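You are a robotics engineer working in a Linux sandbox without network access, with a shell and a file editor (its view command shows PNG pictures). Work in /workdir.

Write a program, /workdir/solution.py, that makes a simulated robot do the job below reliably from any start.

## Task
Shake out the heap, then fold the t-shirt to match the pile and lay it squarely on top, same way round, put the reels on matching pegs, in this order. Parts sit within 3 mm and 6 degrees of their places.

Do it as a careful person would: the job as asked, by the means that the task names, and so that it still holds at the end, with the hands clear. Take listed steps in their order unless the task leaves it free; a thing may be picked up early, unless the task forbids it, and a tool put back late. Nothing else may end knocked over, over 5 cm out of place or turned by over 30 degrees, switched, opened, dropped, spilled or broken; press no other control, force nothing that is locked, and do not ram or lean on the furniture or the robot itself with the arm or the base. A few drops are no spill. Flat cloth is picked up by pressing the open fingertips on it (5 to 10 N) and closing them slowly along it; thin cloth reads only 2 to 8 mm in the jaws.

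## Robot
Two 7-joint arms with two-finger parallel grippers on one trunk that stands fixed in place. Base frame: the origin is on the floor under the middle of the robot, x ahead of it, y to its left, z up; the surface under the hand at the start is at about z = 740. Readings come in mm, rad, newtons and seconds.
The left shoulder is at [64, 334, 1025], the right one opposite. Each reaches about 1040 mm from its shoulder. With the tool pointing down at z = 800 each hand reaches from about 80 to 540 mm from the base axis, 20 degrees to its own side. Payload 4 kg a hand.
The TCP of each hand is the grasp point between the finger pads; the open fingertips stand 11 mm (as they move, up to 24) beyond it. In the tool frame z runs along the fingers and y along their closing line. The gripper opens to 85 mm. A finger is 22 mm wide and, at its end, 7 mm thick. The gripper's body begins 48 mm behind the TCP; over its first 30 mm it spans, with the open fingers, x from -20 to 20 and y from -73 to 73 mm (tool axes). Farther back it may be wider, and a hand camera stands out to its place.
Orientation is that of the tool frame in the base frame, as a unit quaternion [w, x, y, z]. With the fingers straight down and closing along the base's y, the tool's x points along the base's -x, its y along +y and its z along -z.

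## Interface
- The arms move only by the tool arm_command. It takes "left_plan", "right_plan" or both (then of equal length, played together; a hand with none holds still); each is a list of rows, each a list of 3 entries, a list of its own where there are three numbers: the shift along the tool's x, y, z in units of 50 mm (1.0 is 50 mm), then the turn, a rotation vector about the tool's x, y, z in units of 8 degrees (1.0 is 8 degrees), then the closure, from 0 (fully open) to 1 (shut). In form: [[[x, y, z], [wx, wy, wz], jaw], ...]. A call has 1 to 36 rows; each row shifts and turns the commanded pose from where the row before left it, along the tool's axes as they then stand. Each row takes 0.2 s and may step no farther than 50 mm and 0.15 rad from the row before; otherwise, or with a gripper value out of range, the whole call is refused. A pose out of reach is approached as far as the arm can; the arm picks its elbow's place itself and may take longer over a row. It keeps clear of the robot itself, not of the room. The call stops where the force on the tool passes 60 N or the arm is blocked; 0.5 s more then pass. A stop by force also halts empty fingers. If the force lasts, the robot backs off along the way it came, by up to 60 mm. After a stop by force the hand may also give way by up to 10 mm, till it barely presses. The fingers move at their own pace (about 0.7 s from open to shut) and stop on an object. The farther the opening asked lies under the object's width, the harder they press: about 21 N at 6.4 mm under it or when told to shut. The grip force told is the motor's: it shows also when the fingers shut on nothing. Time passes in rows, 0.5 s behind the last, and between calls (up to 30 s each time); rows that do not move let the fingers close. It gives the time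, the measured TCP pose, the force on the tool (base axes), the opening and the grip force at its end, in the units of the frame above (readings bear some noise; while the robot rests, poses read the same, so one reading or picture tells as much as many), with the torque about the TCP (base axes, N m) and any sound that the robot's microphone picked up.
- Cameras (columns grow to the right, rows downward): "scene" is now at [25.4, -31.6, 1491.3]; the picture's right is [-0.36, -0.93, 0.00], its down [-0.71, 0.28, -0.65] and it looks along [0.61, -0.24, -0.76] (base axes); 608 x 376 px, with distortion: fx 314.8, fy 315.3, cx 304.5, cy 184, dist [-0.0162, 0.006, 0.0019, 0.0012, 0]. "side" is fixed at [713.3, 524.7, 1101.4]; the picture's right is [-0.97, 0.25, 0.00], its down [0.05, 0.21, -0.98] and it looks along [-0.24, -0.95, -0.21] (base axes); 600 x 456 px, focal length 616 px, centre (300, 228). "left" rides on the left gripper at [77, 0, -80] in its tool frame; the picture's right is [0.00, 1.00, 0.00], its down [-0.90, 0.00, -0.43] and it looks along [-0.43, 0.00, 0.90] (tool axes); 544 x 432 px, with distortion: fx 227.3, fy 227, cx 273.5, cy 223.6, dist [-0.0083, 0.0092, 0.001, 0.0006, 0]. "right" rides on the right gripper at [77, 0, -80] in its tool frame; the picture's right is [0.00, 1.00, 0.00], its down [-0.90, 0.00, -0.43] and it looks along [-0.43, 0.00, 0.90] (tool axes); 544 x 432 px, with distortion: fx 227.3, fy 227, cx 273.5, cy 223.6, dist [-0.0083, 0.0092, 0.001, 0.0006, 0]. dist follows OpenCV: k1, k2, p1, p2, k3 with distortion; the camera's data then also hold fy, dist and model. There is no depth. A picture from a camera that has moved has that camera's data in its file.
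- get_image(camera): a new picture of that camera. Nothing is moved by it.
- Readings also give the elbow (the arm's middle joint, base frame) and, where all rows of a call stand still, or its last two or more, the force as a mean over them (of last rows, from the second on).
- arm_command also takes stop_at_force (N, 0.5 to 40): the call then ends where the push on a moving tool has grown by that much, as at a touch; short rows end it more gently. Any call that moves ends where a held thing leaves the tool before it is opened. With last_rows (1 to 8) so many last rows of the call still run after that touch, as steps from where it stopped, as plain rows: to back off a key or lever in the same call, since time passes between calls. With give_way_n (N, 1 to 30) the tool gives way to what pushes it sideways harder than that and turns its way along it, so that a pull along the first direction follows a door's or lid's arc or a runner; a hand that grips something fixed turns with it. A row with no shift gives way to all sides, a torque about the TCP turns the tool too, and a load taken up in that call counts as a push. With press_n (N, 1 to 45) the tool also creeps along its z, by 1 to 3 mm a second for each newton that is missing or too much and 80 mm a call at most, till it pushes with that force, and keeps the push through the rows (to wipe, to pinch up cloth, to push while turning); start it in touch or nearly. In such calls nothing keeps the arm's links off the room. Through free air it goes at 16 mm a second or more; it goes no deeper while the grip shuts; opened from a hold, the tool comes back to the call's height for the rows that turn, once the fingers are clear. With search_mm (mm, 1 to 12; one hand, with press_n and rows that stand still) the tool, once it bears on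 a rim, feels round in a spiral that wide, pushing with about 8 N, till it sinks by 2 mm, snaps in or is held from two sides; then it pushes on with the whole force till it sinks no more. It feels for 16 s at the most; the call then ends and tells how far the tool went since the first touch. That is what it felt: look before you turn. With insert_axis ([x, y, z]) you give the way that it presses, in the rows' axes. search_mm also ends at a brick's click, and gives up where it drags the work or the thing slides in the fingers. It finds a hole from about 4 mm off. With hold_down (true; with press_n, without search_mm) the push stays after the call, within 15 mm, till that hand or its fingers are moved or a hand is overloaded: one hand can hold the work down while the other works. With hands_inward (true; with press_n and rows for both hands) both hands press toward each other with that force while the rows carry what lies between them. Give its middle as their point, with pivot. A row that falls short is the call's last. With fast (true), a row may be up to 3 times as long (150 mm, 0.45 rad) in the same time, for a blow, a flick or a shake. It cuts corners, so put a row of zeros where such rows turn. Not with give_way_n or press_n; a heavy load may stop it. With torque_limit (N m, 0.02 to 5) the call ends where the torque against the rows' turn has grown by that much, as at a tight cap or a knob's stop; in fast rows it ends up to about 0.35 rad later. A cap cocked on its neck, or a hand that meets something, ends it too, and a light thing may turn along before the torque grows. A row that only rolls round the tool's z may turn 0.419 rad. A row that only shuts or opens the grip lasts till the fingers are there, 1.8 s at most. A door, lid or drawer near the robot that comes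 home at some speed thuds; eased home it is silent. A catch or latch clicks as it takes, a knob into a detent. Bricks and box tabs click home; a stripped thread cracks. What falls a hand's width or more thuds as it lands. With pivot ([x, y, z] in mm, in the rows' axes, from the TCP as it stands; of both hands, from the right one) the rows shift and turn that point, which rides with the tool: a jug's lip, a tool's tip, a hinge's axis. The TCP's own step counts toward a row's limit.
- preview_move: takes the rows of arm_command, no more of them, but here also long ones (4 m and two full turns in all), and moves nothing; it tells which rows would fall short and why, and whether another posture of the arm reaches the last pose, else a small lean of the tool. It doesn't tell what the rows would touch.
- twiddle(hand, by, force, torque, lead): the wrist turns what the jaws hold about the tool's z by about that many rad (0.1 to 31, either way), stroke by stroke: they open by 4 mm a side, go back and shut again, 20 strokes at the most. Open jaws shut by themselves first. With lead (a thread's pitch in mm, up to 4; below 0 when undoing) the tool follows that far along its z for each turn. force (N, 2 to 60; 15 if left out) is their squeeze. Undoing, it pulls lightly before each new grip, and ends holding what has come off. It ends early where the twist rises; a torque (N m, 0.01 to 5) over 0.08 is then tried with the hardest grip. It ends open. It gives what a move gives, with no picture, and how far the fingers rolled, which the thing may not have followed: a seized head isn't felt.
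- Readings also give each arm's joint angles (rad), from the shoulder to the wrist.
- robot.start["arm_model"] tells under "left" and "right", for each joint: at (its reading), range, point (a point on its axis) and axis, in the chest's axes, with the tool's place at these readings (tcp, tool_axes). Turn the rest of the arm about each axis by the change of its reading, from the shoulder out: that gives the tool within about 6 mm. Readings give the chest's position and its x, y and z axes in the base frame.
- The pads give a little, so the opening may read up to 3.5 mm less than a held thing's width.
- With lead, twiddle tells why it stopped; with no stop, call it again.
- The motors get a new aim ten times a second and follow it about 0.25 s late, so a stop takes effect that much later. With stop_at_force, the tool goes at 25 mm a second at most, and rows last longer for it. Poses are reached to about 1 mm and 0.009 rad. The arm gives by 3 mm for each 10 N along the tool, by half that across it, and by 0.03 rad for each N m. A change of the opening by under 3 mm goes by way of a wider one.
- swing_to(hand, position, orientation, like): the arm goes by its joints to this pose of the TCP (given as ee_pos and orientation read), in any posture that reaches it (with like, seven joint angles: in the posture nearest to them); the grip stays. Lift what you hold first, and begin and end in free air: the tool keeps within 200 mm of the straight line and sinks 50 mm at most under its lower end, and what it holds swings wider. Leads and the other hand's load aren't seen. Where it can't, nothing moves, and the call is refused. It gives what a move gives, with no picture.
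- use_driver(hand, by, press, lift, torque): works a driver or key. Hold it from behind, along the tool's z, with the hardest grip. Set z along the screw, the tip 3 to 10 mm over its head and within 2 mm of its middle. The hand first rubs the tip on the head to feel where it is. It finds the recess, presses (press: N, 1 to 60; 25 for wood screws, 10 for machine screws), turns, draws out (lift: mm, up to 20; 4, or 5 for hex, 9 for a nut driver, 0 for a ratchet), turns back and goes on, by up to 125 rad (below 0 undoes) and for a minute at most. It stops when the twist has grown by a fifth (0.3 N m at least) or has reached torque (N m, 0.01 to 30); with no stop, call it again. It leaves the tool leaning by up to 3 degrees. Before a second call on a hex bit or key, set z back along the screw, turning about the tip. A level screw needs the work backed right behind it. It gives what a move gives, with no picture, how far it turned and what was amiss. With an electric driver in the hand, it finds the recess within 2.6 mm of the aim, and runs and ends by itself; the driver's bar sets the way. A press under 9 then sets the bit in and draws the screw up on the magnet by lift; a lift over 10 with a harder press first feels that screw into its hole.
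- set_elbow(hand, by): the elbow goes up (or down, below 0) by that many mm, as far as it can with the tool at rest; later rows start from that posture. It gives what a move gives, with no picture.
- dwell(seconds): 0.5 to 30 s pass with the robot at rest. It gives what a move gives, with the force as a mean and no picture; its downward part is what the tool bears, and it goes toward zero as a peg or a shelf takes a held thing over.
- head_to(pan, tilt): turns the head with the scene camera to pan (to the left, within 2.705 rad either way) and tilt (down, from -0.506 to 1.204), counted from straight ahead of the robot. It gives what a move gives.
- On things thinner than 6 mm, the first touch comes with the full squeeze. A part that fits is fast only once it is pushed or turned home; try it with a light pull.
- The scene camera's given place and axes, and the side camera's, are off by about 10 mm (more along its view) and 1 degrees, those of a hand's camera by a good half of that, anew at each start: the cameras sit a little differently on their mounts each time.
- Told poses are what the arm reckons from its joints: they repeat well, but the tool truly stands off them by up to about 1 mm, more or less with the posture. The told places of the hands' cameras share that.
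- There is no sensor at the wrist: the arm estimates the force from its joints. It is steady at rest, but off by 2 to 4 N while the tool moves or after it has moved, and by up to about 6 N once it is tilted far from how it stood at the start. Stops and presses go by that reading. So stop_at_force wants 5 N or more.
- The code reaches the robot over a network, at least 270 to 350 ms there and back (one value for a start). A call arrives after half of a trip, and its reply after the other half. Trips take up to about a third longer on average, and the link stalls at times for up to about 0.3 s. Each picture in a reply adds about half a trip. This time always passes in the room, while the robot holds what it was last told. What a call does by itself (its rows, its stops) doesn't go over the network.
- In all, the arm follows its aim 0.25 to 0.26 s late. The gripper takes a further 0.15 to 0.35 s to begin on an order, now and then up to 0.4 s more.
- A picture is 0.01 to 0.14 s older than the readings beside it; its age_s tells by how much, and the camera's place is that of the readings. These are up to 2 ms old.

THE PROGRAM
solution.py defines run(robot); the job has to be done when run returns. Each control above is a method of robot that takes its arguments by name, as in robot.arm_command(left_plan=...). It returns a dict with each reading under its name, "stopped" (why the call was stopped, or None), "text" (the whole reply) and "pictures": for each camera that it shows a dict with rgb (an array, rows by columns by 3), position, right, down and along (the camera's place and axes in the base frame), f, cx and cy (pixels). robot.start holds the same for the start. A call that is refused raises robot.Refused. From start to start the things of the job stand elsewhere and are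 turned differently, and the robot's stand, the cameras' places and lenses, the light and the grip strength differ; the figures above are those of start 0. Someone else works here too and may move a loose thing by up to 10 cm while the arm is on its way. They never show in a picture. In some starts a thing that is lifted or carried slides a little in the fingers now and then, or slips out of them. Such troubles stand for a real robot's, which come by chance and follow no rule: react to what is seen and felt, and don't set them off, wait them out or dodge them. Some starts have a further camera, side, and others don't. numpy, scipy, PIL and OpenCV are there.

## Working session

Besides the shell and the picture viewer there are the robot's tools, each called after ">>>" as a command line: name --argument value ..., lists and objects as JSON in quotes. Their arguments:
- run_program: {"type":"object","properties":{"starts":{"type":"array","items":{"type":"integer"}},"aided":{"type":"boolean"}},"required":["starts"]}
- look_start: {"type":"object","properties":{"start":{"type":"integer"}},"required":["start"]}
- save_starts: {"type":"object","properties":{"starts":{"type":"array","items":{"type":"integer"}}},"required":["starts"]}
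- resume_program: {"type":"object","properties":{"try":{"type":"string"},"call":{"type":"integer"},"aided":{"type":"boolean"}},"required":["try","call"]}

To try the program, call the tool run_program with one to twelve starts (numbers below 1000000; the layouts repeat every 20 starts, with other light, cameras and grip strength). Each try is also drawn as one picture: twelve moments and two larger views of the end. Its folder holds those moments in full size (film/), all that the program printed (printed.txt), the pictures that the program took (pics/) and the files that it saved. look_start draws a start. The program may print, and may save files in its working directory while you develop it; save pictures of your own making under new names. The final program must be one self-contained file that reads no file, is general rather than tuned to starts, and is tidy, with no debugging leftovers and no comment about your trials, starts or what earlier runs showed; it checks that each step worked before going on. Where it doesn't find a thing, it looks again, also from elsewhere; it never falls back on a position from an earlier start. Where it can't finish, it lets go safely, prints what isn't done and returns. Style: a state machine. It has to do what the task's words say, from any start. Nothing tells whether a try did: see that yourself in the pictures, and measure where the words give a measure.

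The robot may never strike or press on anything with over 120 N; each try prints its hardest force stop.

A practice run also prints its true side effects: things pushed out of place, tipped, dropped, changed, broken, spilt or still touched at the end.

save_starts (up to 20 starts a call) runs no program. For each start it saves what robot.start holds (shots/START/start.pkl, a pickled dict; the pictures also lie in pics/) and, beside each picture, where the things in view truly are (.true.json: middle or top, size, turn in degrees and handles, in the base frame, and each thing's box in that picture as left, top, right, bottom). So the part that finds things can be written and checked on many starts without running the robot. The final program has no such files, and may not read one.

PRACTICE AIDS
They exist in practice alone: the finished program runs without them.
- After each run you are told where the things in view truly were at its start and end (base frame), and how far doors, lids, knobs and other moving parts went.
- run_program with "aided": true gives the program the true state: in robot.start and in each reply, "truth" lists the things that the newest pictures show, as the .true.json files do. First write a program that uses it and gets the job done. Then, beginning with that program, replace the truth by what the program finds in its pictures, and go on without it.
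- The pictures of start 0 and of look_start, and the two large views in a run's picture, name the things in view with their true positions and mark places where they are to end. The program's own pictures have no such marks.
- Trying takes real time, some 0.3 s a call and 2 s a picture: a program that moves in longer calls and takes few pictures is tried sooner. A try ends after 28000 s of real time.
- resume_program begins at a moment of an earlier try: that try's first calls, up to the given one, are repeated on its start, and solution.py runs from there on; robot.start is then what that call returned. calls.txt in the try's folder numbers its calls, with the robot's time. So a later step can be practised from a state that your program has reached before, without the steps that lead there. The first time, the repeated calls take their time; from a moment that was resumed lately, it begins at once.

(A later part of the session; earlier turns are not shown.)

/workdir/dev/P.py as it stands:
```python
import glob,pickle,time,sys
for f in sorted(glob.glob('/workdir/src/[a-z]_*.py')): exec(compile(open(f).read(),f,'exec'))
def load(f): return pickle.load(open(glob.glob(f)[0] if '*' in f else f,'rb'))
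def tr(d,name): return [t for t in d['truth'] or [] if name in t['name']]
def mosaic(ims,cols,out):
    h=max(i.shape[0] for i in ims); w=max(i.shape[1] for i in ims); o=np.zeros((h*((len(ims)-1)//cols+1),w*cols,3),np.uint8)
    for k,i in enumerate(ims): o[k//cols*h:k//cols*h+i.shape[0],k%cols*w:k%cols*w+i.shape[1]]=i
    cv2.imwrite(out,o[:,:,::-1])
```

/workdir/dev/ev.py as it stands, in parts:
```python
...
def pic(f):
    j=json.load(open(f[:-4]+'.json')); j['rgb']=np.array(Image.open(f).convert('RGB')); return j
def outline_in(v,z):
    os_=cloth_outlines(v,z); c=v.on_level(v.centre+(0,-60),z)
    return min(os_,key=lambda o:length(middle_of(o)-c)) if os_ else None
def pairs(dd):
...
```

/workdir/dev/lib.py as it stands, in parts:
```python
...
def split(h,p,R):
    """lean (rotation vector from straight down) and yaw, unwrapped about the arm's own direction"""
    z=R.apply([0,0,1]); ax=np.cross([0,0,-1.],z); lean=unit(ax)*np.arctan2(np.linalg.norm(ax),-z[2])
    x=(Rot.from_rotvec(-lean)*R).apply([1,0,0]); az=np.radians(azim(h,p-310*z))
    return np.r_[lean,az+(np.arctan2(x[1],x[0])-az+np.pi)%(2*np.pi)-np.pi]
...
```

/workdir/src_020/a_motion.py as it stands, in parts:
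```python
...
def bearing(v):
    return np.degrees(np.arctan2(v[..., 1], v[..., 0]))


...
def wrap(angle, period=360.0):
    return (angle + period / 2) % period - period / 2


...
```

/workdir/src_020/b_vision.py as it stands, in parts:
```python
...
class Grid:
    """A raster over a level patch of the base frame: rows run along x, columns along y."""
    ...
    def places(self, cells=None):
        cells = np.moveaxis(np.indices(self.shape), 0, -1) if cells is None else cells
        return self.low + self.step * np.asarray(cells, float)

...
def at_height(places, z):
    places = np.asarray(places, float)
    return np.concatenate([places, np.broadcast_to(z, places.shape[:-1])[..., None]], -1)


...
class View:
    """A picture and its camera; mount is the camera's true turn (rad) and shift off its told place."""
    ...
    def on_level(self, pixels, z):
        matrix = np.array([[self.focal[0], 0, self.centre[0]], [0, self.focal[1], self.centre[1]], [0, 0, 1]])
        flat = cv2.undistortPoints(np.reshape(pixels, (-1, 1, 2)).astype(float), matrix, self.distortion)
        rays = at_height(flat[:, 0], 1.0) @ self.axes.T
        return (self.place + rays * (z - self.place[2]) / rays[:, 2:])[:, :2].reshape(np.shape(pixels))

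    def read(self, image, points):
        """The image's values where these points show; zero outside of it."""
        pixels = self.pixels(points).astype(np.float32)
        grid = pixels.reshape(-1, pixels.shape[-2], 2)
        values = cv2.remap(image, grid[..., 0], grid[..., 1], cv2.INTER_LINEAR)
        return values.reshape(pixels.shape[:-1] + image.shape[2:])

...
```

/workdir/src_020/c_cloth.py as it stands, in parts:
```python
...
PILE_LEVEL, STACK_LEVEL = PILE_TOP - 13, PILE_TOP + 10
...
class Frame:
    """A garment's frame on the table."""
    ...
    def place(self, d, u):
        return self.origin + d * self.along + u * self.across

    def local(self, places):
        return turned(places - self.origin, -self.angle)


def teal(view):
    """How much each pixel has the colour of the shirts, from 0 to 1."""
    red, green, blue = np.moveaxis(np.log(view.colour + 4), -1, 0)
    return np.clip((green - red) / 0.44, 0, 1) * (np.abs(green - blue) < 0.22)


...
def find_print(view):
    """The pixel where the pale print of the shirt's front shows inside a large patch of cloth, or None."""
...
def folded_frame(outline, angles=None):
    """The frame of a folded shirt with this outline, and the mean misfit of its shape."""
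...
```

>>> run_program --starts '[300,301,302,303,304,305,306,307,308,309,310,311]'

```text
start 300: the program ran to its end; ended at 578 s after 222 calls; force stops 0; side effects: none; picture: runs/020_start300/film.png
truly, at the start (base frame, mm): mended teal t-shirt middle [557.0, -112.0, 773.0], its own corners (two of the hem, then the upper outer ends) [[459.0, -138.0, 742.0], [550.0, -150.0, 742.0], [630.0, -179.0, 743.0], [516.0, -44.0, 744.0]], the middle of its top edge [659.0, -78.0, 749.0], 22% lying open; blue darning wool reel middle [502.0, -425.0, 758.0], turned -102.0 degrees; green darning wool reel middle [568.0, -550.0, 758.0], turned -92.0 degrees; orange darning wool reel middle [568.0, -418.0, 758.0], turned -93.0 degrees; purple darning wool reel middle [633.0, -548.0, 758.0], turned -72.0 degrees; red darning wool reel middle [646.0, -410.0, 758.0], turned -92.0 degrees; yellow darning wool reel middle [625.0, -487.0, 758.0], turned -106.0 degrees
truly, at the end (base frame, mm): mended teal t-shirt middle [426.0, 274.0, 794.0], its own corners (two of the hem, then the upper outer ends) [[465.0, 375.0, 783.0], [517.0, 241.0, 787.0], [471.0, 226.0, 792.0], [444.0, 285.0, 788.0]], the middle of its top edge [521.0, 316.0, 776.0], 31% lying open; blue darning wool reel middle [822.0, -424.0, 770.0], turned -107.0 degrees; green darning wool reel middle [770.0, -476.0, 770.0], turned -89.0 degrees; orange darning wool reel middle [718.0, -476.0, 770.0], turned -97.0 degrees; purple darning wool reel middle [822.0, -475.0, 770.0], turned -73.0 degrees; red darning wool reel middle [718.0, -423.0, 770.0], turned -93.0 degrees; yellow darning wool reel middle [771.0, -424.0, 770.0], turned -108.0 degrees; black pressure disc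 middle [485.0, 565.0, 747.0], turned -90.0 degrees; green punch barrel middle [515.0, 670.0, 810.0], turned -90.0 degrees; orange grip ring middle [568.0, 562.0, 750.0], turned -90.0 degrees; folded teal t-shirt middle [426.0, 275.0, 770.0], turned -67.0 degrees; folded teal t-shirt middle [428.0, 286.0, 750.0], turned -70.0 degrees; dark green screw cap middle [620.0, 630.0, 762.0], turned -90.0 degrees; clear guard tube middle [485.0, 775.0, 757.0], turned -90.0 degrees

start 301: the program ran to its end; ended at 623 s after 238 calls; force stops 0; side effects: none; picture: runs/020_start301/film.png
truly, at the start (base frame, mm): mended teal t-shirt middle [563.0, -127.0, 773.0], its own corners (two of the hem, then the upper outer ends) [[661.0, -102.0, 742.0], [570.0, -90.0, 742.0], [490.0, -60.0, 743.0], [604.0, -196.0, 744.0]], the middle of its top edge [461.0, -161.0, 749.0], 22% lying open; blue darning wool reel middle [424.0, -401.0, 758.0], turned -63.0 degrees; green darning wool reel middle [495.0, -527.0, 758.0], turned -101.0 degrees; orange darning wool reel middle [495.0, -420.0, 758.0], turned -69.0 degrees; purple darning wool reel middle [686.0, -569.0, 758.0], turned -106.0 degrees; red darning wool reel middle [559.0, -434.0, 758.0], turned -112.0 degrees; yellow darning wool reel middle [638.0, -421.0, 758.0], turned -108.0 degrees; folded teal t-shirt middle [437.0, 274.0, 770.0], turned -86.0 degrees; folded teal t-shirt middle [443.0, 280.0, 750.0], turned -89.0 degrees
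truly, at the end (base frame, mm): mended teal t-shirt middle [426.0, 273.0, 794.0], its own corners (two of the hem, then the upper outer ends) [[494.0, 326.0, 796.0], [502.0, 221.0, 793.0], [434.0, 237.0, 796.0], [466.0, 327.0, 796.0]], the middle of its top edge [531.0, 274.0, 782.0], 28% lying open; blue darning wool reel middle [822.0, -423.0, 770.0], turned -32.0 degrees; green darning wool reel middle [770.0, -475.0, 770.0], turned -98.0 degrees; orange darning wool reel middle [718.0, -476.0, 770.0], turned -68.0 degrees; purple darning wool reel middle [822.0, -476.0, 770.0], turned -106.0 degrees; red darning wool reel middle [718.0, -423.0, 770.0], turned -110.0 degrees; yellow darning wool reel middle [770.0, -424.0, 770.0], turned -106.0 degrees; black pressure disc middle [485.0, 565.0, 747.0], turned -90.0 degrees; green punch barrel middle [515.0, 670.0, 810.0], turned -90.0 degrees; orange grip ring middle [568.0, 562.0, 750.0], turned -90.0 degrees; folded teal t-shirt middle [437.0, 274.0, 770.0], turned -86.0 degrees; folded teal t-shirt middle [443.0, 280.0, 750.0], turned -89.0 degrees; dark green screw cap middle [620.0, 630.0, 762.0], turned -90.0 degrees; clear guard tube middle [485.0, 775.0, 757.0], turned -90.0 degrees

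start 302: the program ran to its end; ended at 599 s after 236 calls; force stops 0; side effects: none; picture: runs/020_start302/film.png
truly, at the start (base frame, mm): mended teal t-shirt middle [563.0, -127.0, 773.0], its own corners (two of the hem, then the upper outer ends) [[661.0, -102.0, 742.0], [570.0, -90.0, 742.0], [490.0, -60.0, 743.0], [604.0, -196.0, 744.0]], the middle of its top edge [461.0, -161.0, 749.0], 22% lying open; blue darning wool reel middle [505.0, -396.0, 758.0], turned -80.0 degrees; green darning wool reel middle [512.0, -489.0, 758.0], turned -51.0 degrees; orange darning wool reel middle [569.0, -403.0, 758.0], turned -104.0 degrees; purple darning wool reel middle [656.0, -566.0, 758.0], turned -67.0 degrees; red darning wool reel middle [633.0, -426.0, 758.0], turned -87.0 degrees; yellow darning wool reel middle [724.0, -553.0, 758.0], turned -88.0 degrees
truly, at the end (base frame, mm): mended teal t-shirt middle [529.0, 293.0, 795.0], its own corners (two of the hem, then the upper outer ends) [[610.0, 351.0, 790.0], [598.0, 240.0, 790.0], [546.0, 253.0, 789.0], [550.0, 346.0, 795.0]], the middle of its top edge [632.0, 285.0, 782.0], 28% lying open; blue darning wool reel middle [822.0, -424.0, 770.0], turned -84.0 degrees; green darning wool reel middle [770.0, -475.0, 770.0], turned -54.0 degrees; orange darning wool reel middle [718.0, -475.0, 770.0], turned -106.0 degrees; purple darning wool reel middle [822.0, -476.0, 770.0], turned -67.0 degrees; red darning wool reel middle [719.0, -423.0, 770.0], turned -88.0 degrees; yellow darning wool reel middle [771.0, -424.0, 770.0], turned -92.0 degrees; black pressure disc middle [485.0, 565.0, 747.0], turned -90.0 degrees; green punch barrel middle [515.0, 670.0, 810.0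], turned -90.0 degrees; orange grip ring middle [568.0, 562.0, 750.0], turned -90.0 degrees; folded teal t-shirt middle [545.0, 290.0, 770.0], turned -93.0 degrees; folded teal t-shirt middle [551.0, 295.0, 750.0], turned -96.0 degrees; dark green screw cap middle [620.0, 630.0, 762.0], turned -90.0 degrees; clear guard tube middle [485.0, 775.0, 757.0], turned -90.0 degrees

start 303: the program ran to its end; ended at 749 s after 291 calls; force stops 0; side effects: none; picture: runs/020_start303/film.png
truly, at the start (base frame, mm): mended teal t-shirt middle [557.0, -112.0, 773.0], its own corners (two of the hem, then the upper outer ends) [[459.0, -138.0, 742.0], [550.0, -150.0, 742.0], [630.0, -179.0, 743.0], [516.0, -44.0, 744.0]], the middle of its top edge [659.0, -78.0, 749.0], 22% lying open; blue darning wool reel middle [469.0, -415.0, 758.0], turned -122.0 degrees; green darning wool reel middle [522.0, -476.0, 758.0], turned -91.0 degrees; orange darning wool reel middle [540.0, -415.0, 758.0], turned -123.0 degrees; purple darning wool reel middle [663.0, -536.0, 758.0], turned -98.0 degrees; red darning wool reel middle [620.0, -413.0, 758.0], turned -96.0 degrees; yellow darning wool reel middle [736.0, -554.0, 758.0], turned -70.0 degrees
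truly, at the end (base frame, mm): mended teal t-shirt middle [491.0, 255.0, 793.0], its own corners (two of the hem, then the upper outer ends) [[582.0, 309.0, 789.0], [552.0, 177.0, 785.0], [550.0, 243.0, 802.0], [511.0, 222.0, 799.0]], the middle of its top edge [595.0, 253.0, 780.0], 30% lying open; blue darning wool reel middle [822.0, -424.0, 770.0], turned -119.0 degrees; green darning wool reel middle [769.0, -476.0, 770.0], turned -89.0 degrees; orange darning wool reel middle [718.0, -476.0, 770.0], turned -127.0 degrees; purple darning wool reel middle [822.0, -476.0, 770.0], turned -100.0 degrees; red darning wool reel middle [718.0, -423.0, 770.0], turned -95.0 degrees; yellow darning wool reel middle [770.0, -424.0, 770.0], turned -68.0 degrees; black pressure disc middle [485.0, 565.0, 747.0], turned -90.0 degrees; green punch barrel middle [515.0, 670.0, 810.0], turned -90.0 degrees; orange grip ring middle [568.0, 562.0, 750.0], turned -90.0 degrees; folded teal t-shirt middle [496.0, 260.0, 770.0], turned -97.0 degrees; folded teal t-shirt middle [501.0, 265.0, 750.0], turned -100.0 degrees; dark green screw cap middle [620.0, 630.0, 762.0], turned -90.0 degrees; clear guard tube middle [485.0, 775.0, 757.0], turned -90.0 degrees
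Setback: the reel is not where it was

start 304: the program ran to its end; ended at 692 s after 265 calls; force stops 0; side effects: none; picture: runs/020_start304/film.png
truly, at the start (base frame, mm): mended teal t-shirt middle [557.0, -112.0, 773.0], its own corners (two of the hem, then the upper outer ends) [[459.0, -138.0, 742.0], [550.0, -150.0, 742.0], [630.0, -179.0, 743.0], [516.0, -44.0, 744.0]], the middle of its top edge [659.0, -78.0, 749.0], 22% lying open; blue darning wool reel middle [435.0, -399.0, 758.0], turned -110.0 degrees; green darning wool reel middle [540.0, -551.0, 758.0], turned -61.0 degrees; orange darning wool reel middle [542.0, -403.0, 758.0], turned -71.0 degrees; purple darning wool reel middle [634.0, -544.0, 758.0], turned -111.0 degrees; red darning wool reel middle [630.0, -415.0, 758.0], turned -103.0 degrees; yellow darning wool reel middle [587.0, -481.0, 758.0], turned -77.0 degrees; folded teal t-shirt middle [436.0, 281.0, 770.0], turned -88.0 degrees
truly, at the end (base frame, mm): mended teal t-shirt middle [428.0, 278.0, 794.0], its own corners (two of the hem, then the upper outer ends) [[501.0, 323.0, 788.0], [503.0, 230.0, 792.0], [450.0, 230.0, 795.0], [472.0, 314.0, 796.0]], the middle of its top edge [529.0, 291.0, 782.0], 27% lying open; blue darning wool reel middle [822.0, -424.0, 770.0], turned -92.0 degrees; green darning wool reel middle [770.0, -475.0, 770.0], turned -58.0 degrees; orange darning wool reel middle [718.0, -476.0, 770.0], turned -72.0 degrees; purple darning wool reel middle [822.0, -475.0, 770.0], turned -110.0 degrees; red darning wool reel middle [718.0, -425.0, 770.0], turned -101.0 degrees; yellow darning wool reel middle [769.0, -424.0, 770.0], turned -78.0 degrees; black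 pressure disc middle [485.0, 565.0, 747.0], turned -90.0 degrees; green punch barrel middle [515.0, 670.0, 810.0], turned -90.0 degrees; orange grip ring middle [568.0, 562.0, 750.0], turned -90.0 degrees; folded teal t-shirt middle [436.0, 281.0, 770.0], turned -88.0 degrees; folded teal t-shirt middle [442.0, 286.0, 750.0], turned -91.0 degrees; dark green screw cap middle [620.0, 630.0, 762.0], turned -90.0 degrees; clear guard tube middle [485.0, 775.0, 757.0], turned -90.0 degrees

start 305: the program ran to its end; ended at 611 s after 237 calls; force stops 0; side effects: none; picture: runs/020_start305/film.png
truly, at the start (base frame, mm): mended teal t-shirt middle [563.0, -128.0, 773.0], its own corners (two of the hem, then the upper outer ends) [[661.0, -102.0, 742.0], [570.0, -90.0, 742.0], [490.0, -61.0, 743.0], [604.0, -196.0, 744.0]], the middle of its top edge [461.0, -162.0, 749.0], 22% lying open; blue darning wool reel middle [465.0, -398.0, 758.0], turned -69.0 degrees; green darning wool reel middle [581.0, -541.0, 758.0], turned -63.0 degrees; orange darning wool reel middle [586.0, -430.0, 758.0], turned -92.0 degrees; purple darning wool reel middle [682.0, -566.0, 758.0], turned -113.0 degrees; red darning wool reel middle [641.0, -408.0, 758.0], turned -80.0 degrees; yellow darning wool reel middle [532.0, -436.0, 758.0], turned -102.0 degrees
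truly, at the end (base frame, mm): mended teal t-shirt middle [639.0, 295.0, 794.0], its own corners (two of the hem, then the upper outer ends) [[683.0, 376.0, 793.0], [732.0, 293.0, 787.0], [665.0, 259.0, 790.0], [651.0, 362.0, 791.0]], the middle of its top edge [732.0, 339.0, 782.0], 28% lying open; blue darning wool reel middle [822.0, -424.0, 770.0], turned -66.0 degrees; green darning wool reel middle [770.0, -476.0, 770.0], turned -61.0 degrees; orange darning wool reel middle [718.0, -476.0, 770.0], turned -95.0 degrees; purple darning wool reel middle [821.0, -476.0, 770.0], turned -112.0 degrees; red darning wool reel middle [718.0, -424.0, 770.0], turned -80.0 degrees; yellow darning wool reel middle [770.0, -424.0, 770.0], turned -106.0 degrees; black pressure disc middle [485.0, 565.0, 747.0], turned -90.0 degrees; green punch barrel middle [515.0, 670.0, 810.0], turned -90.0 degrees; orange grip ring middle [568.0, 562.0, 750.0], turned -90.0 degrees; dark green screw cap middle [620.0, 630.0, 762.0], turned -90.0 degrees; folded teal t-shirt middle [644.0, 299.0, 770.0], turned -61.0 degrees; folded teal t-shirt middle [645.0, 306.0, 750.0], turned -64.0 degrees; clear guard tube middle [485.0, 775.0, 757.0], turned -90.0 degrees

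start 306: the program ran to its end; ended at 1108 s after 421 calls; force stops 0; side effects: none; picture: runs/020_start306/film.png
truly, at the start (base frame, mm): mended teal t-shirt middle [563.0, -128.0, 773.0], its own corners (two of the hem, then the upper outer ends) [[661.0, -102.0, 742.0], [570.0, -90.0, 742.0], [490.0, -61.0, 743.0], [604.0, -196.0, 744.0]], the middle of its top edge [461.0, -162.0, 749.0], 22% lying open; blue darning wool reel middle [440.0, -404.0, 758.0], turned -66.0 degrees; green darning wool reel middle [575.0, -545.0, 758.0], turned -113.0 degrees; orange darning wool reel middle [502.0, -404.0, 758.0], turned -103.0 degrees; purple darning wool reel middle [482.0, -475.0, 758.0], turned -124.0 degrees; red darning wool reel middle [587.0, -408.0, 758.0], turned -84.0 degrees; yellow darning wool reel middle [643.0, -520.0, 758.0], turned -84.0 degrees; folded teal t-shirt middle [423.0, 274.0, 770.0], turned -72.0 degrees; folded teal t-shirt middle [426.0, 284.0, 750.0], turned -74.0 degrees
truly, at the end (base frame, mm): mended teal t-shirt middle [411.0, 270.0, 794.0], its own corners (two of the hem, then the upper outer ends) [[483.0, 342.0, 788.0], [496.0, 241.0, 786.0], [457.0, 233.0, 790.0], [424.0, 333.0, 795.0]], the middle of its top edge [509.0, 309.0, 782.0], 29% lying open; blue darning wool reel middle [821.0, -424.0, 770.0], turned -52.0 degrees; green darning wool reel middle [770.0, -475.0, 770.0], turned -112.0 degrees; orange darning wool reel middle [718.0, -477.0, 770.0], turned -106.0 degrees; purple darning wool reel middle [822.0, -476.0, 770.0], turned -127.0 degrees; red darning wool reel middle [718.0, -424.0, 770.0], turned -85.0 degrees; yellow darning wool reel middle [770.0, -424.0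, 770.0], turned -84.0 degrees; black pressure disc middle [485.0, 565.0, 747.0], turned -90.0 degrees; green punch barrel middle [515.0, 670.0, 810.0], turned -90.0 degrees; orange grip ring middle [568.0, 562.0, 750.0], turned -90.0 degrees; folded teal t-shirt middle [423.0, 273.0, 770.0], turned -72.0 degrees; folded teal t-shirt middle [426.0, 284.0, 750.0], turned -74.0 degrees; dark green screw cap middle [620.0, 630.0, 762.0], turned -90.0 degrees

start 307: the program ran to its end; ended at 621 s after 245 calls; force stops 0; side effects: none; picture: runs/020_start307/film.png
truly, at the start (base frame, mm): mended teal t-shirt middle [563.0, -128.0, 773.0], its own corners (two of the hem, then the upper outer ends) [[661.0, -102.0, 742.0], [570.0, -90.0, 742.0], [490.0, -61.0, 743.0], [604.0, -196.0, 744.0]], the middle of its top edge [461.0, -162.0, 749.0], 22% lying open; blue darning wool reel middle [495.0, -405.0, 758.0], turned -85.0 degrees; green darning wool reel middle [541.0, -533.0, 758.0], turned -97.0 degrees; orange darning wool reel middle [570.0, -417.0, 758.0], turned -95.0 degrees; purple darning wool reel middle [666.0, -541.0, 758.0], turned -105.0 degrees; red darning wool reel middle [649.0, -428.0, 758.0], turned -93.0 degrees; yellow darning wool reel middle [601.0, -513.0, 758.0], turned -112.0 degrees; folded teal t-shirt middle [441.0, 268.0, 770.0], turned -120.0 degrees
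truly, at the end (base frame, mm): mended teal t-shirt middle [434.0, 269.0, 794.0], its own corners (two of the hem, then the upper outer ends) [[528.0, 274.0, 789.0], [473.0, 186.0, 789.0], [424.0, 226.0, 790.0], [498.0, 292.0, 795.0]], the middle of its top edge [523.0, 212.0, 781.0], 29% lying open; blue darning wool reel middle [822.0, -424.0, 770.0], turned -77.0 degrees; green darning wool reel middle [770.0, -477.0, 770.0], turned -95.0 degrees; orange darning wool reel middle [717.0, -476.0, 770.0], turned -97.0 degrees; purple darning wool reel middle [822.0, -477.0, 770.0], turned -105.0 degrees; red darning wool reel middle [718.0, -424.0, 770.0], turned -93.0 degrees; yellow darning wool reel middle [770.0, -424.0, 770.0], turned -112.0 degrees; black pressure disc middle [485.0, 565.0, 747.0], turned -90.0 degrees; green punch barrel middle [515.0, 670.0, 810.0], turned -90.0 degrees; orange grip ring middle [568.0, 562.0, 750.0], turned -90.0 degrees; folded teal t-shirt middle [441.0, 268.0, 770.0], turned -120.0 degrees; folded teal t-shirt middle [443.0, 272.0, 750.0], turned -122.0 degrees; dark green screw cap middle [620.0, 630.0, 762.0], turned -90.0 degrees; clear guard tube middle [485.0, 775.0, 757.0], turned -90.0 degrees
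Setback: the reel is not where it was

start 308: the program ran to its end; ended at 2600 s after 933 calls; force stops 0; side effects: none; picture: runs/020_start308/film.png
truly, at the start (base frame, mm): mended teal t-shirt middle [563.0, -127.0, 773.0], its own corners (two of the hem, then the upper outer ends) [[661.0, -102.0, 742.0], [570.0, -90.0, 742.0], [490.0, -60.0, 743.0], [604.0, -196.0, 744.0]], the middle of its top edge [461.0, -161.0, 749.0], 22% lying open; blue darning wool reel middle [460.0, -423.0, 758.0], turned -73.0 degrees; green darning wool reel middle [516.0, -399.0, 758.0], turned -95.0 degrees; orange darning wool reel middle [578.0, -407.0, 758.0], turned -92.0 degrees; purple darning wool reel middle [564.0, -532.0, 758.0], turned -123.0 degrees; red darning wool reel middle [639.0, -405.0, 758.0], turned -104.0 degrees; yellow darning wool reel middle [760.0, -544.0, 758.0], turned -85.0 degrees
truly, at the end (base frame, mm): mended teal t-shirt middle [658.0, 370.0, 795.0], its own corners (two of the hem, then the upper outer ends) [[753.0, 425.0, 787.0], [708.0, 295.0, 786.0], [683.0, 399.0, 787.0], [726.0, 339.0, 785.0]], the middle of its top edge [760.0, 340.0, 782.0], 29% lying open; blue darning wool reel middle [822.0, -424.0, 770.0], turned -77.0 degrees; green darning wool reel middle [770.0, -476.0, 770.0], turned -98.0 degrees; orange darning wool reel middle [718.0, -475.0, 770.0], turned -97.0 degrees; purple darning wool reel middle [822.0, -476.0, 770.0], turned -131.0 degrees; red darning wool reel middle [719.0, -423.0, 770.0], turned -105.0 degrees; yellow darning wool reel middle [771.0, -424.0, 770.0], turned -86.0 degrees; black pressure disc middle [485.0, 565.0, 747.0], turned -90.0 degrees; green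 punch barrel middle [515.0, 670.0, 810.0], turned -90.0 degrees; orange grip ring middle [568.0, 562.0, 750.0], turned -90.0 degrees; dark green screw cap middle [620.0, 630.0, 762.0], turned -90.0 degrees; folded teal t-shirt middle [667.0, 368.0, 770.0], turned -105.0 degrees; folded teal t-shirt middle [671.0, 371.0, 750.0], turned -107.0 degrees; clear guard tube middle [485.0, 775.0, 757.0], turned -90.0 degrees; yellow topped needle middle [582.0, 775.0, 787.0], turned 0.0 degrees
Setback: the reel is not where it was

start 309: the program ran to its end; ended at 655 s after 239 calls; force stops 0; side effects: none; picture: runs/020_start309/film.png
truly, at the start (base frame, mm): mended teal t-shirt middle [563.0, -128.0, 773.0], its own corners (two of the hem, then the upper outer ends) [[661.0, -102.0, 742.0], [570.0, -90.0, 742.0], [490.0, -61.0, 743.0], [604.0, -196.0, 744.0]], the middle of its top edge [461.0, -162.0, 749.0], 22% lying open; blue darning wool reel middle [473.0, -409.0, 758.0], turned -95.0 degrees; green darning wool reel middle [520.0, -510.0, 758.0], turned -89.0 degrees; orange darning wool reel middle [572.0, -421.0, 758.0], turned -58.0 degrees; purple darning wool reel middle [619.0, -545.0, 758.0], turned -95.0 degrees; red darning wool reel middle [648.0, -401.0, 758.0], turned -101.0 degrees; yellow darning wool reel middle [685.0, -537.0, 758.0], turned -98.0 degrees
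truly, at the end (base frame, mm): mended teal t-shirt middle [546.0, 347.0, 794.0], its own corners (two of the hem, then the upper outer ends) [[589.0, 428.0, 796.0], [625.0, 335.0, 795.0], [582.0, 307.0, 790.0], [567.0, 409.0, 795.0]], the middle of its top edge [647.0, 386.0, 782.0], 29% lying open; blue darning wool reel middle [821.0, -424.0, 770.0], turned -92.0 degrees; green darning wool reel middle [769.0, -476.0, 770.0], turned -88.0 degrees; orange darning wool reel middle [718.0, -476.0, 770.0], turned -61.0 degrees; purple darning wool reel middle [821.0, -476.0, 770.0], turned -95.0 degrees; red darning wool reel middle [719.0, -424.0, 770.0], turned -102.0 degrees; yellow darning wool reel middle [771.0, -424.0, 770.0], turned -96.0 degrees; black pressure disc middle [485.0, 565.0, 747.0], turned -90.0 degrees; folded teal t-shirt middle [556.0, 352.0, 770.0], turned -66.0 degrees; green punch barrel middle [515.0, 670.0, 810.0], turned -90.0 degrees; orange grip ring middle [568.0, 562.0, 750.0], turned -90.0 degrees; folded teal t-shirt middle [558.0, 363.0, 750.0], turned -69.0 degrees; dark green screw cap middle [620.0, 630.0, 762.0], turned -90.0 degrees; clear guard tube middle [485.0, 775.0, 757.0], turned -90.0 degrees; yellow topped needle middle [582.0, 775.0, 787.0], turned 0.0 degrees

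start 310: the program ran to its end; ended at 2353 s after 848 calls; force stops 0; side effects: none; picture: runs/020_start310/film.png
truly, at the start (base frame, mm): mended teal t-shirt middle [557.0, -112.0, 773.0], its own corners (two of the hem, then the upper outer ends) [[459.0, -138.0, 742.0], [550.0, -150.0, 742.0], [630.0, -179.0, 743.0], [516.0, -44.0, 744.0]], the middle of its top edge [659.0, -78.0, 749.0], 22% lying open; blue darning wool reel middle [502.0, -425.0, 758.0], turned -65.0 degrees; green darning wool reel middle [510.0, -515.0, 758.0], turned -91.0 degrees; orange darning wool reel middle [583.0, -423.0, 758.0], turned -100.0 degrees; purple darning wool reel middle [613.0, -542.0, 758.0], turned -89.0 degrees; red darning wool reel middle [636.0, -418.0, 758.0], turned -90.0 degrees; yellow darning wool reel middle [608.0, -488.0, 758.0], turned -84.0 degrees; folded teal t-shirt middle [441.0, 283.0, 770.0], turned -85.0 degrees; folded teal t-shirt middle [447.0, 290.0, 750.0], turned -88.0 degrees
truly, at the end (base frame, mm): mended teal t-shirt middle [431.0, 278.0, 793.0], its own corners (two of the hem, then the upper outer ends) [[505.0, 338.0, 789.0], [502.0, 231.0, 785.0], [475.0, 282.0, 789.0], [443.0, 326.0, 793.0]], the middle of its top edge [544.0, 291.0, 781.0], 32% lying open; blue darning wool reel middle [822.0, -424.0, 770.0], turned -60.0 degrees; green darning wool reel middle [769.0, -476.0, 770.0], turned -89.0 degrees; orange darning wool reel middle [718.0, -475.0, 770.0], turned -101.0 degrees; purple darning wool reel middle [822.0, -476.0, 770.0], turned -77.0 degrees; red darning wool reel middle [719.0, -424.0, 770.0], turned -92.0 degrees; yellow darning wool reel middle [769.0, -424.0, 770.0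], turned -92.0 degrees; black pressure disc middle [485.0, 565.0, 747.0], turned -90.0 degrees; green punch barrel middle [515.0, 670.0, 810.0], turned -90.0 degrees; orange grip ring middle [568.0, 562.0, 750.0], turned -90.0 degrees; folded teal t-shirt middle [441.0, 283.0, 770.0], turned -85.0 degrees; folded teal t-shirt middle [447.0, 290.0, 750.0], turned -88.0 degrees; dark green screw cap middle [620.0, 630.0, 762.0], turned -90.0 degrees; clear guard tube middle [485.0, 775.0, 757.0], turned -90.0 degrees

start 311: the program ran to its end; ended at 710 s after 262 calls; force stops 0; side effects: none; picture: runs/020_start311/film.png
truly, at the start (base frame, mm): mended teal t-shirt middle [557.0, -112.0, 773.0], its own corners (two of the hem, then the upper outer ends) [[459.0, -138.0, 742.0], [550.0, -150.0, 742.0], [630.0, -179.0, 743.0], [516.0, -44.0, 744.0]], the middle of its top edge [659.0, -78.0, 749.0], 22% lying open; blue darning wool reel middle [440.0, -406.0, 758.0], turned -105.0 degrees; green darning wool reel middle [510.0, -530.0, 758.0], turned -108.0 degrees; orange darning wool reel middle [536.0, -396.0, 758.0], turned -101.0 degrees; purple darning wool reel middle [562.0, -472.0, 758.0], turned -85.0 degrees; red darning wool reel middle [645.0, -401.0, 758.0], turned -103.0 degrees; yellow darning wool reel middle [657.0, -530.0, 758.0], turned -98.0 degrees
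truly, at the end (base frame, mm): mended teal t-shirt middle [549.0, 330.0, 795.0], its own corners (two of the hem, then the upper outer ends) [[643.0, 356.0, 787.0], [598.0, 255.0, 791.0], [607.0, 323.0, 793.0], [569.0, 359.0, 797.0]], the middle of its top edge [648.0, 299.0, 782.0], 29% lying open; blue darning wool reel middle [822.0, -424.0, 770.0], turned -93.0 degrees; green darning wool reel middle [770.0, -476.0, 770.0], turned -106.0 degrees; orange darning wool reel middle [718.0, -475.0, 770.0], turned -108.0 degrees; purple darning wool reel middle [822.0, -476.0, 770.0], turned -74.0 degrees; red darning wool reel middle [718.0, -424.0, 770.0], turned -102.0 degrees; yellow darning wool reel middle [770.0, -424.0, 770.0], turned -93.0 degrees; black pressure disc middle [485.0, 565.0, 747.0], turned -90.0 degrees; green punch barrel middle [515.0, 670.0, 810.0], turned -90.0 degrees; folded teal t-shirt middle [556.0, 329.0, 770.0], turned -109.0 degrees; orange grip ring middle [568.0, 562.0, 750.0], turned -90.0 degrees; folded teal t-shirt middle [559.0, 332.0, 750.0], turned -112.0 degrees; dark green screw cap middle [620.0, 630.0, 762.0], turned -90.0 degrees; clear guard tube middle [485.0, 775.0, 757.0], turned -90.0 degrees
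Setback: the reel is not where it was
```

```bash
cd /workdir/dev; python ev.py ../v/ev20.png 5 ../runs/020_*; python - <<'EOF'
from P import *
# start: shirt middle, neck, pile middle, pile yaw
T={300:((426,274),(521,316),(426,275),-67),301:((426,273),(531,274),(437,274),-86),302:((529,293),(632,285),(545,290),-93),303:((491,255),(595,253),(496,260),-97),
304:((428,278),(529,291),(436,281),-88),305:((639,295),(732,339),(644,299),-61),306:((411,270),(509,309),(423,273),-72),307:((434,269),(523,212),(441,268),-120),
308:((658,370),(760,340),(667,368),-105),309:((546,347),(647,386),(556,352),-66),310:((431,278),(544,291),(441,283),-85),311:((549,330),(648,299),(556,329),-109)}
for k,(c,n,p,y) in T.items():
    F=Frame(p,y-90); C,N=F.local(np.array(c,float)),F.local(np.array(n,float))
    print(k,'middle',C.round(),'neck',N.round(),'axis',round(wrap(bearing(C-N)),1))
EOF
```

```text
300 180 flaw 0.67 shift [-5. -3.] ang 2.3 mis 3.6 over [13. 12.] [6. 7.] neck [ 5. -1.] print [129.   0.]
301 196 flaw 0.62 shift [2. 1.] ang -2.4 mis 3.7 over [ 4. -4.] [10.  4.] neck [9. 3.] print [142.   4.]
302 196 flaw 0.44 shift [ 5. -1.] ang 2.5 mis 2.7 over [0. 8.] [9. 3.] neck [13. -2.] print [140.   1.]
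303 240 flaw 0.74 shift [-4.  3.] ang 2.1 mis 2.6 over [12.  5.] [ 4. 16.] neck [ 1. -7.] print [131.   2.]
304 229 flaw 0.55 shift [2. 3.] ang 2.4 mis 3.3 over [7. 2.] [11.  4.] neck [ 9. -7.] print [139.   4.]
305 196 flaw 0.61 shift [-2.  2.] ang -0.8 mis 2.0 over [8. 3.] [0. 5.] neck [7. 4.] print [134.   6.]
306 200 flaw 0.78 shift [ 2. -1.] ang 1.3 mis 3.0 over [ 6. 10.] [11.  9.] neck [ 10. -16.] print [137.  -3.]
306 393 flaw 0.63 shift [ 4. -1.] ang -0.4 mis 3.8 over [3. 3.] [10.  8.] neck [ 9. -1.] print [142.  -5.]
307 195 flaw 0.54 shift [-1.  1.] ang -2.6 mis 3.3 over [9. 1.] [ 6. 11.] neck [3. 6.] print [138.   7.]
308 197 flaw 1.04 shift [-4. -1.] ang 1.0 mis 3.4 over [ 9. 23.] [ 3. 11.] neck [ 3. -0.] print [127.   5.]
308 355 flaw 0.85 shift [8. 2.] ang -3.4 mis 4.1 over [-3. 15.] [16.  9.] neck [21. 18.] print [145.  14.]
308 696 flaw 0.97 shift [ 1. -3.] ang 2.9 mis 4.0 over [ 7. 16.] [ 5. 14.] neck [11. -9.] print [136.   9.]
308 907 flaw 0.94 shift [-2. -0.] ang -0.4 mis 4.2 over [10. 16.] [5. 7.] neck [6. 0.] print [133.   9.]
309 197 flaw 0.66 shift [ 2. -3.] ang 1.4 mis 4.0 over [7. 6.] [ 8. -2.] neck [9. 2.] print [132.   3.]
310 221 flaw 0.8 shift [ 3. -5.] ang -0.9 mis 3.9 over [-0. 18.] [7. 0.] neck [13.  6.] print [148.  -9.]
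310 565 flaw 0.75 shift [ 2. -6.] ang -0.5 mis 4.5 over [9. 9.] [12. -3.] neck [  6. -13.] print [132.  -5.]
310 836 flaw 0.67 shift [-2.  5.] ang -0.3 mis 2.8 over [14.  2.] [ 5. 15.] neck [ 2. -2.] print [128.  -1.]
311 215 flaw 0.72 shift [-1.  2.] ang 3.4 mis 2.7 over [13.  7.] [4. 7.] neck [ 4. -4.] print [135.   5.]
300 middle [0. 1.] neck [-103.   -1.] axis 0.9
301 middle [11.  0.] neck [-94.   7.] axis -3.5
302 middle [16. -2.] neck [-87.   0.] axis -1.4
303 middle [4. 6.] neck [-99.  -5.] axis 5.9
304 middle [8. 3.] neck [-93.  -7.] axis 5.3
305 middle [6. 1.] neck [-96.   8.] axis -3.7
306 middle [12. -1.] neck [-93.  -8.] axis 3.7
307 middle [7. 3.] neck [-99.   7.] axis -2.6
308 middle [9. 0.] neck [-97.   3.] axis -1.4
309 middle [11.  1.] neck [-97.   6.] axis -2.9
310 middle [10.  4.] neck [-103.    1.] axis 1.6
311 middle [7. 1.] neck [-97.  -2.] axis 1.6
```

View /workdir/v/ev20.png

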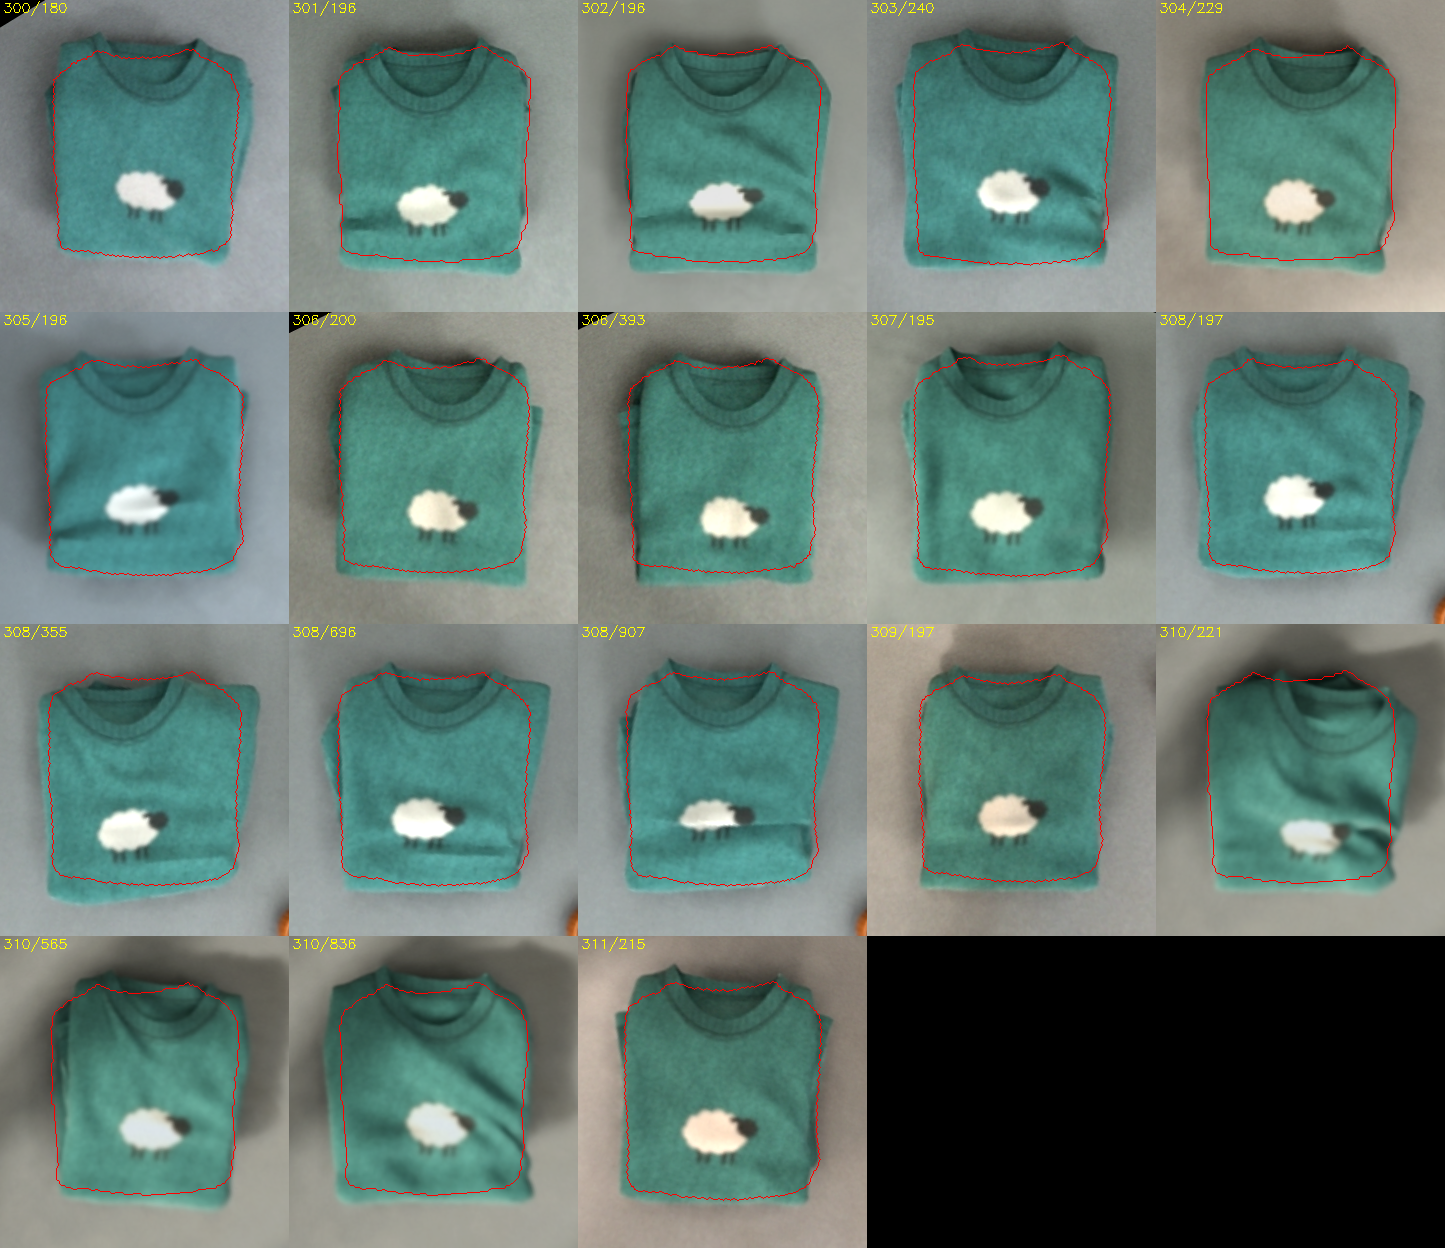

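```bash
cd /workdir/dev; cat > pl.py <<'EOF'
from ev import *
items=[]
for dd in sorted(glob.glob('../runs/019_*')+glob.glob('../runs/020_*')):
    for a,b in pairs(dd):
        va,v=View(pic(a)),View(pic(b)); bare=outline_in(va,PILE_LEVEL); outline=outline_in(v,STACK_LEVEL)
        P,_=folded_frame(bare); F,_=folded_frame(outline,[P.angle])
        items.append((dd[-3:]+'/'+os.path.basename(b).split('_')[0],v,F))
pickle.dump([(n,v.rgb,v.colour,v.place,v.axes,F.origin,F.angle) for n,v,F in items],open('stacks.pkl','wb'))
res=[]
for n,v,F in items:
    top=Grid((64,-80),(190,80),2.0).places()
    pts=at_height(F.place(top[...,:1],top[...,1:]),STACK_LEVEL+8)
    col=v.read(v.colour,pts); light=np.log(col[...,1]+5)
    cloth=v.read(teal(v).astype(np.float32),pts)>0.5
    dark=cv2.GaussianBlur(light,(0,0),4)-cv2.GaussianBlur(light,(0,0),1.0)
    spot=F.local(v.on_level(find_print(v),STACK_LEVEL+8))
    free=(np.abs(top-spot-(4,-5))>(34,46)).any(-1)
    w=free.astype(np.float32)
    blur=lambda s:cv2.GaussianBlur(light*w,(0,0),s)/(cv2.GaussianBlur(w,(0,0),s)+1e-6)
    dark=(blur(4)-blur(1.0))*free
    inner=dark[3:-5,4:-4]
    m=np.percentile(np.abs(inner),99)
    im=np.clip(v.read(v.rgb,pts).astype(float)*150/np.percentile(v.read(v.rgb,pts),80),0,255).astype(np.uint8)
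    dk=np.clip(128+dark*800,0,255).astype(np.uint8)[...,None].repeat(3,-1)
    im=cv2.resize(np.vstack([im,dk]),None,fx=2,fy=2)
    cv2.putText(im,f'{n} {m:.3f}',(3,12),0,0.45,(255,255,0)); res.append((m,n,im))
res.sort(key=lambda r:-r[0]); print([(n,round(float(m),3)) for m,n,_ in res])
mosaic([r[2] for r in res],8,'../v/pl.png')
EOF
python pl.py
```

```text
[('310/221', 0.229), ('310/836', 0.195), ('212/325', 0.133), ('302/196', 0.132), ('209/201', 0.124), ('303/240', 0.121), ('307/195', 0.12), ('305/196', 0.118), ('301/196', 0.104), ('211/281', 0.101), ('216/408', 0.097), ('310/565', 0.092), ('308/696', 0.09), ('213/1062', 0.089), ('213/1238', 0.089), ('308/907', 0.088), ('211/823', 0.087), ('306/393', 0.086), ('216/217', 0.08), ('308/197', 0.078), ('213/181', 0.076), ('308/355', 0.076), ('210/499', 0.073), ('213/872', 0.07), ('218/220', 0.069), ('219/381', 0.069), ('208/197', 0.069), ('304/229', 0.067), ('311/215', 0.065), ('215/304', 0.065), ('309/197', 0.064), ('214/332', 0.064), ('213/351', 0.062), ('217/236', 0.059), ('213/582', 0.052), ('210/334', 0.045), ('306/200', 0.044), ('300/180', 0.041)]
```

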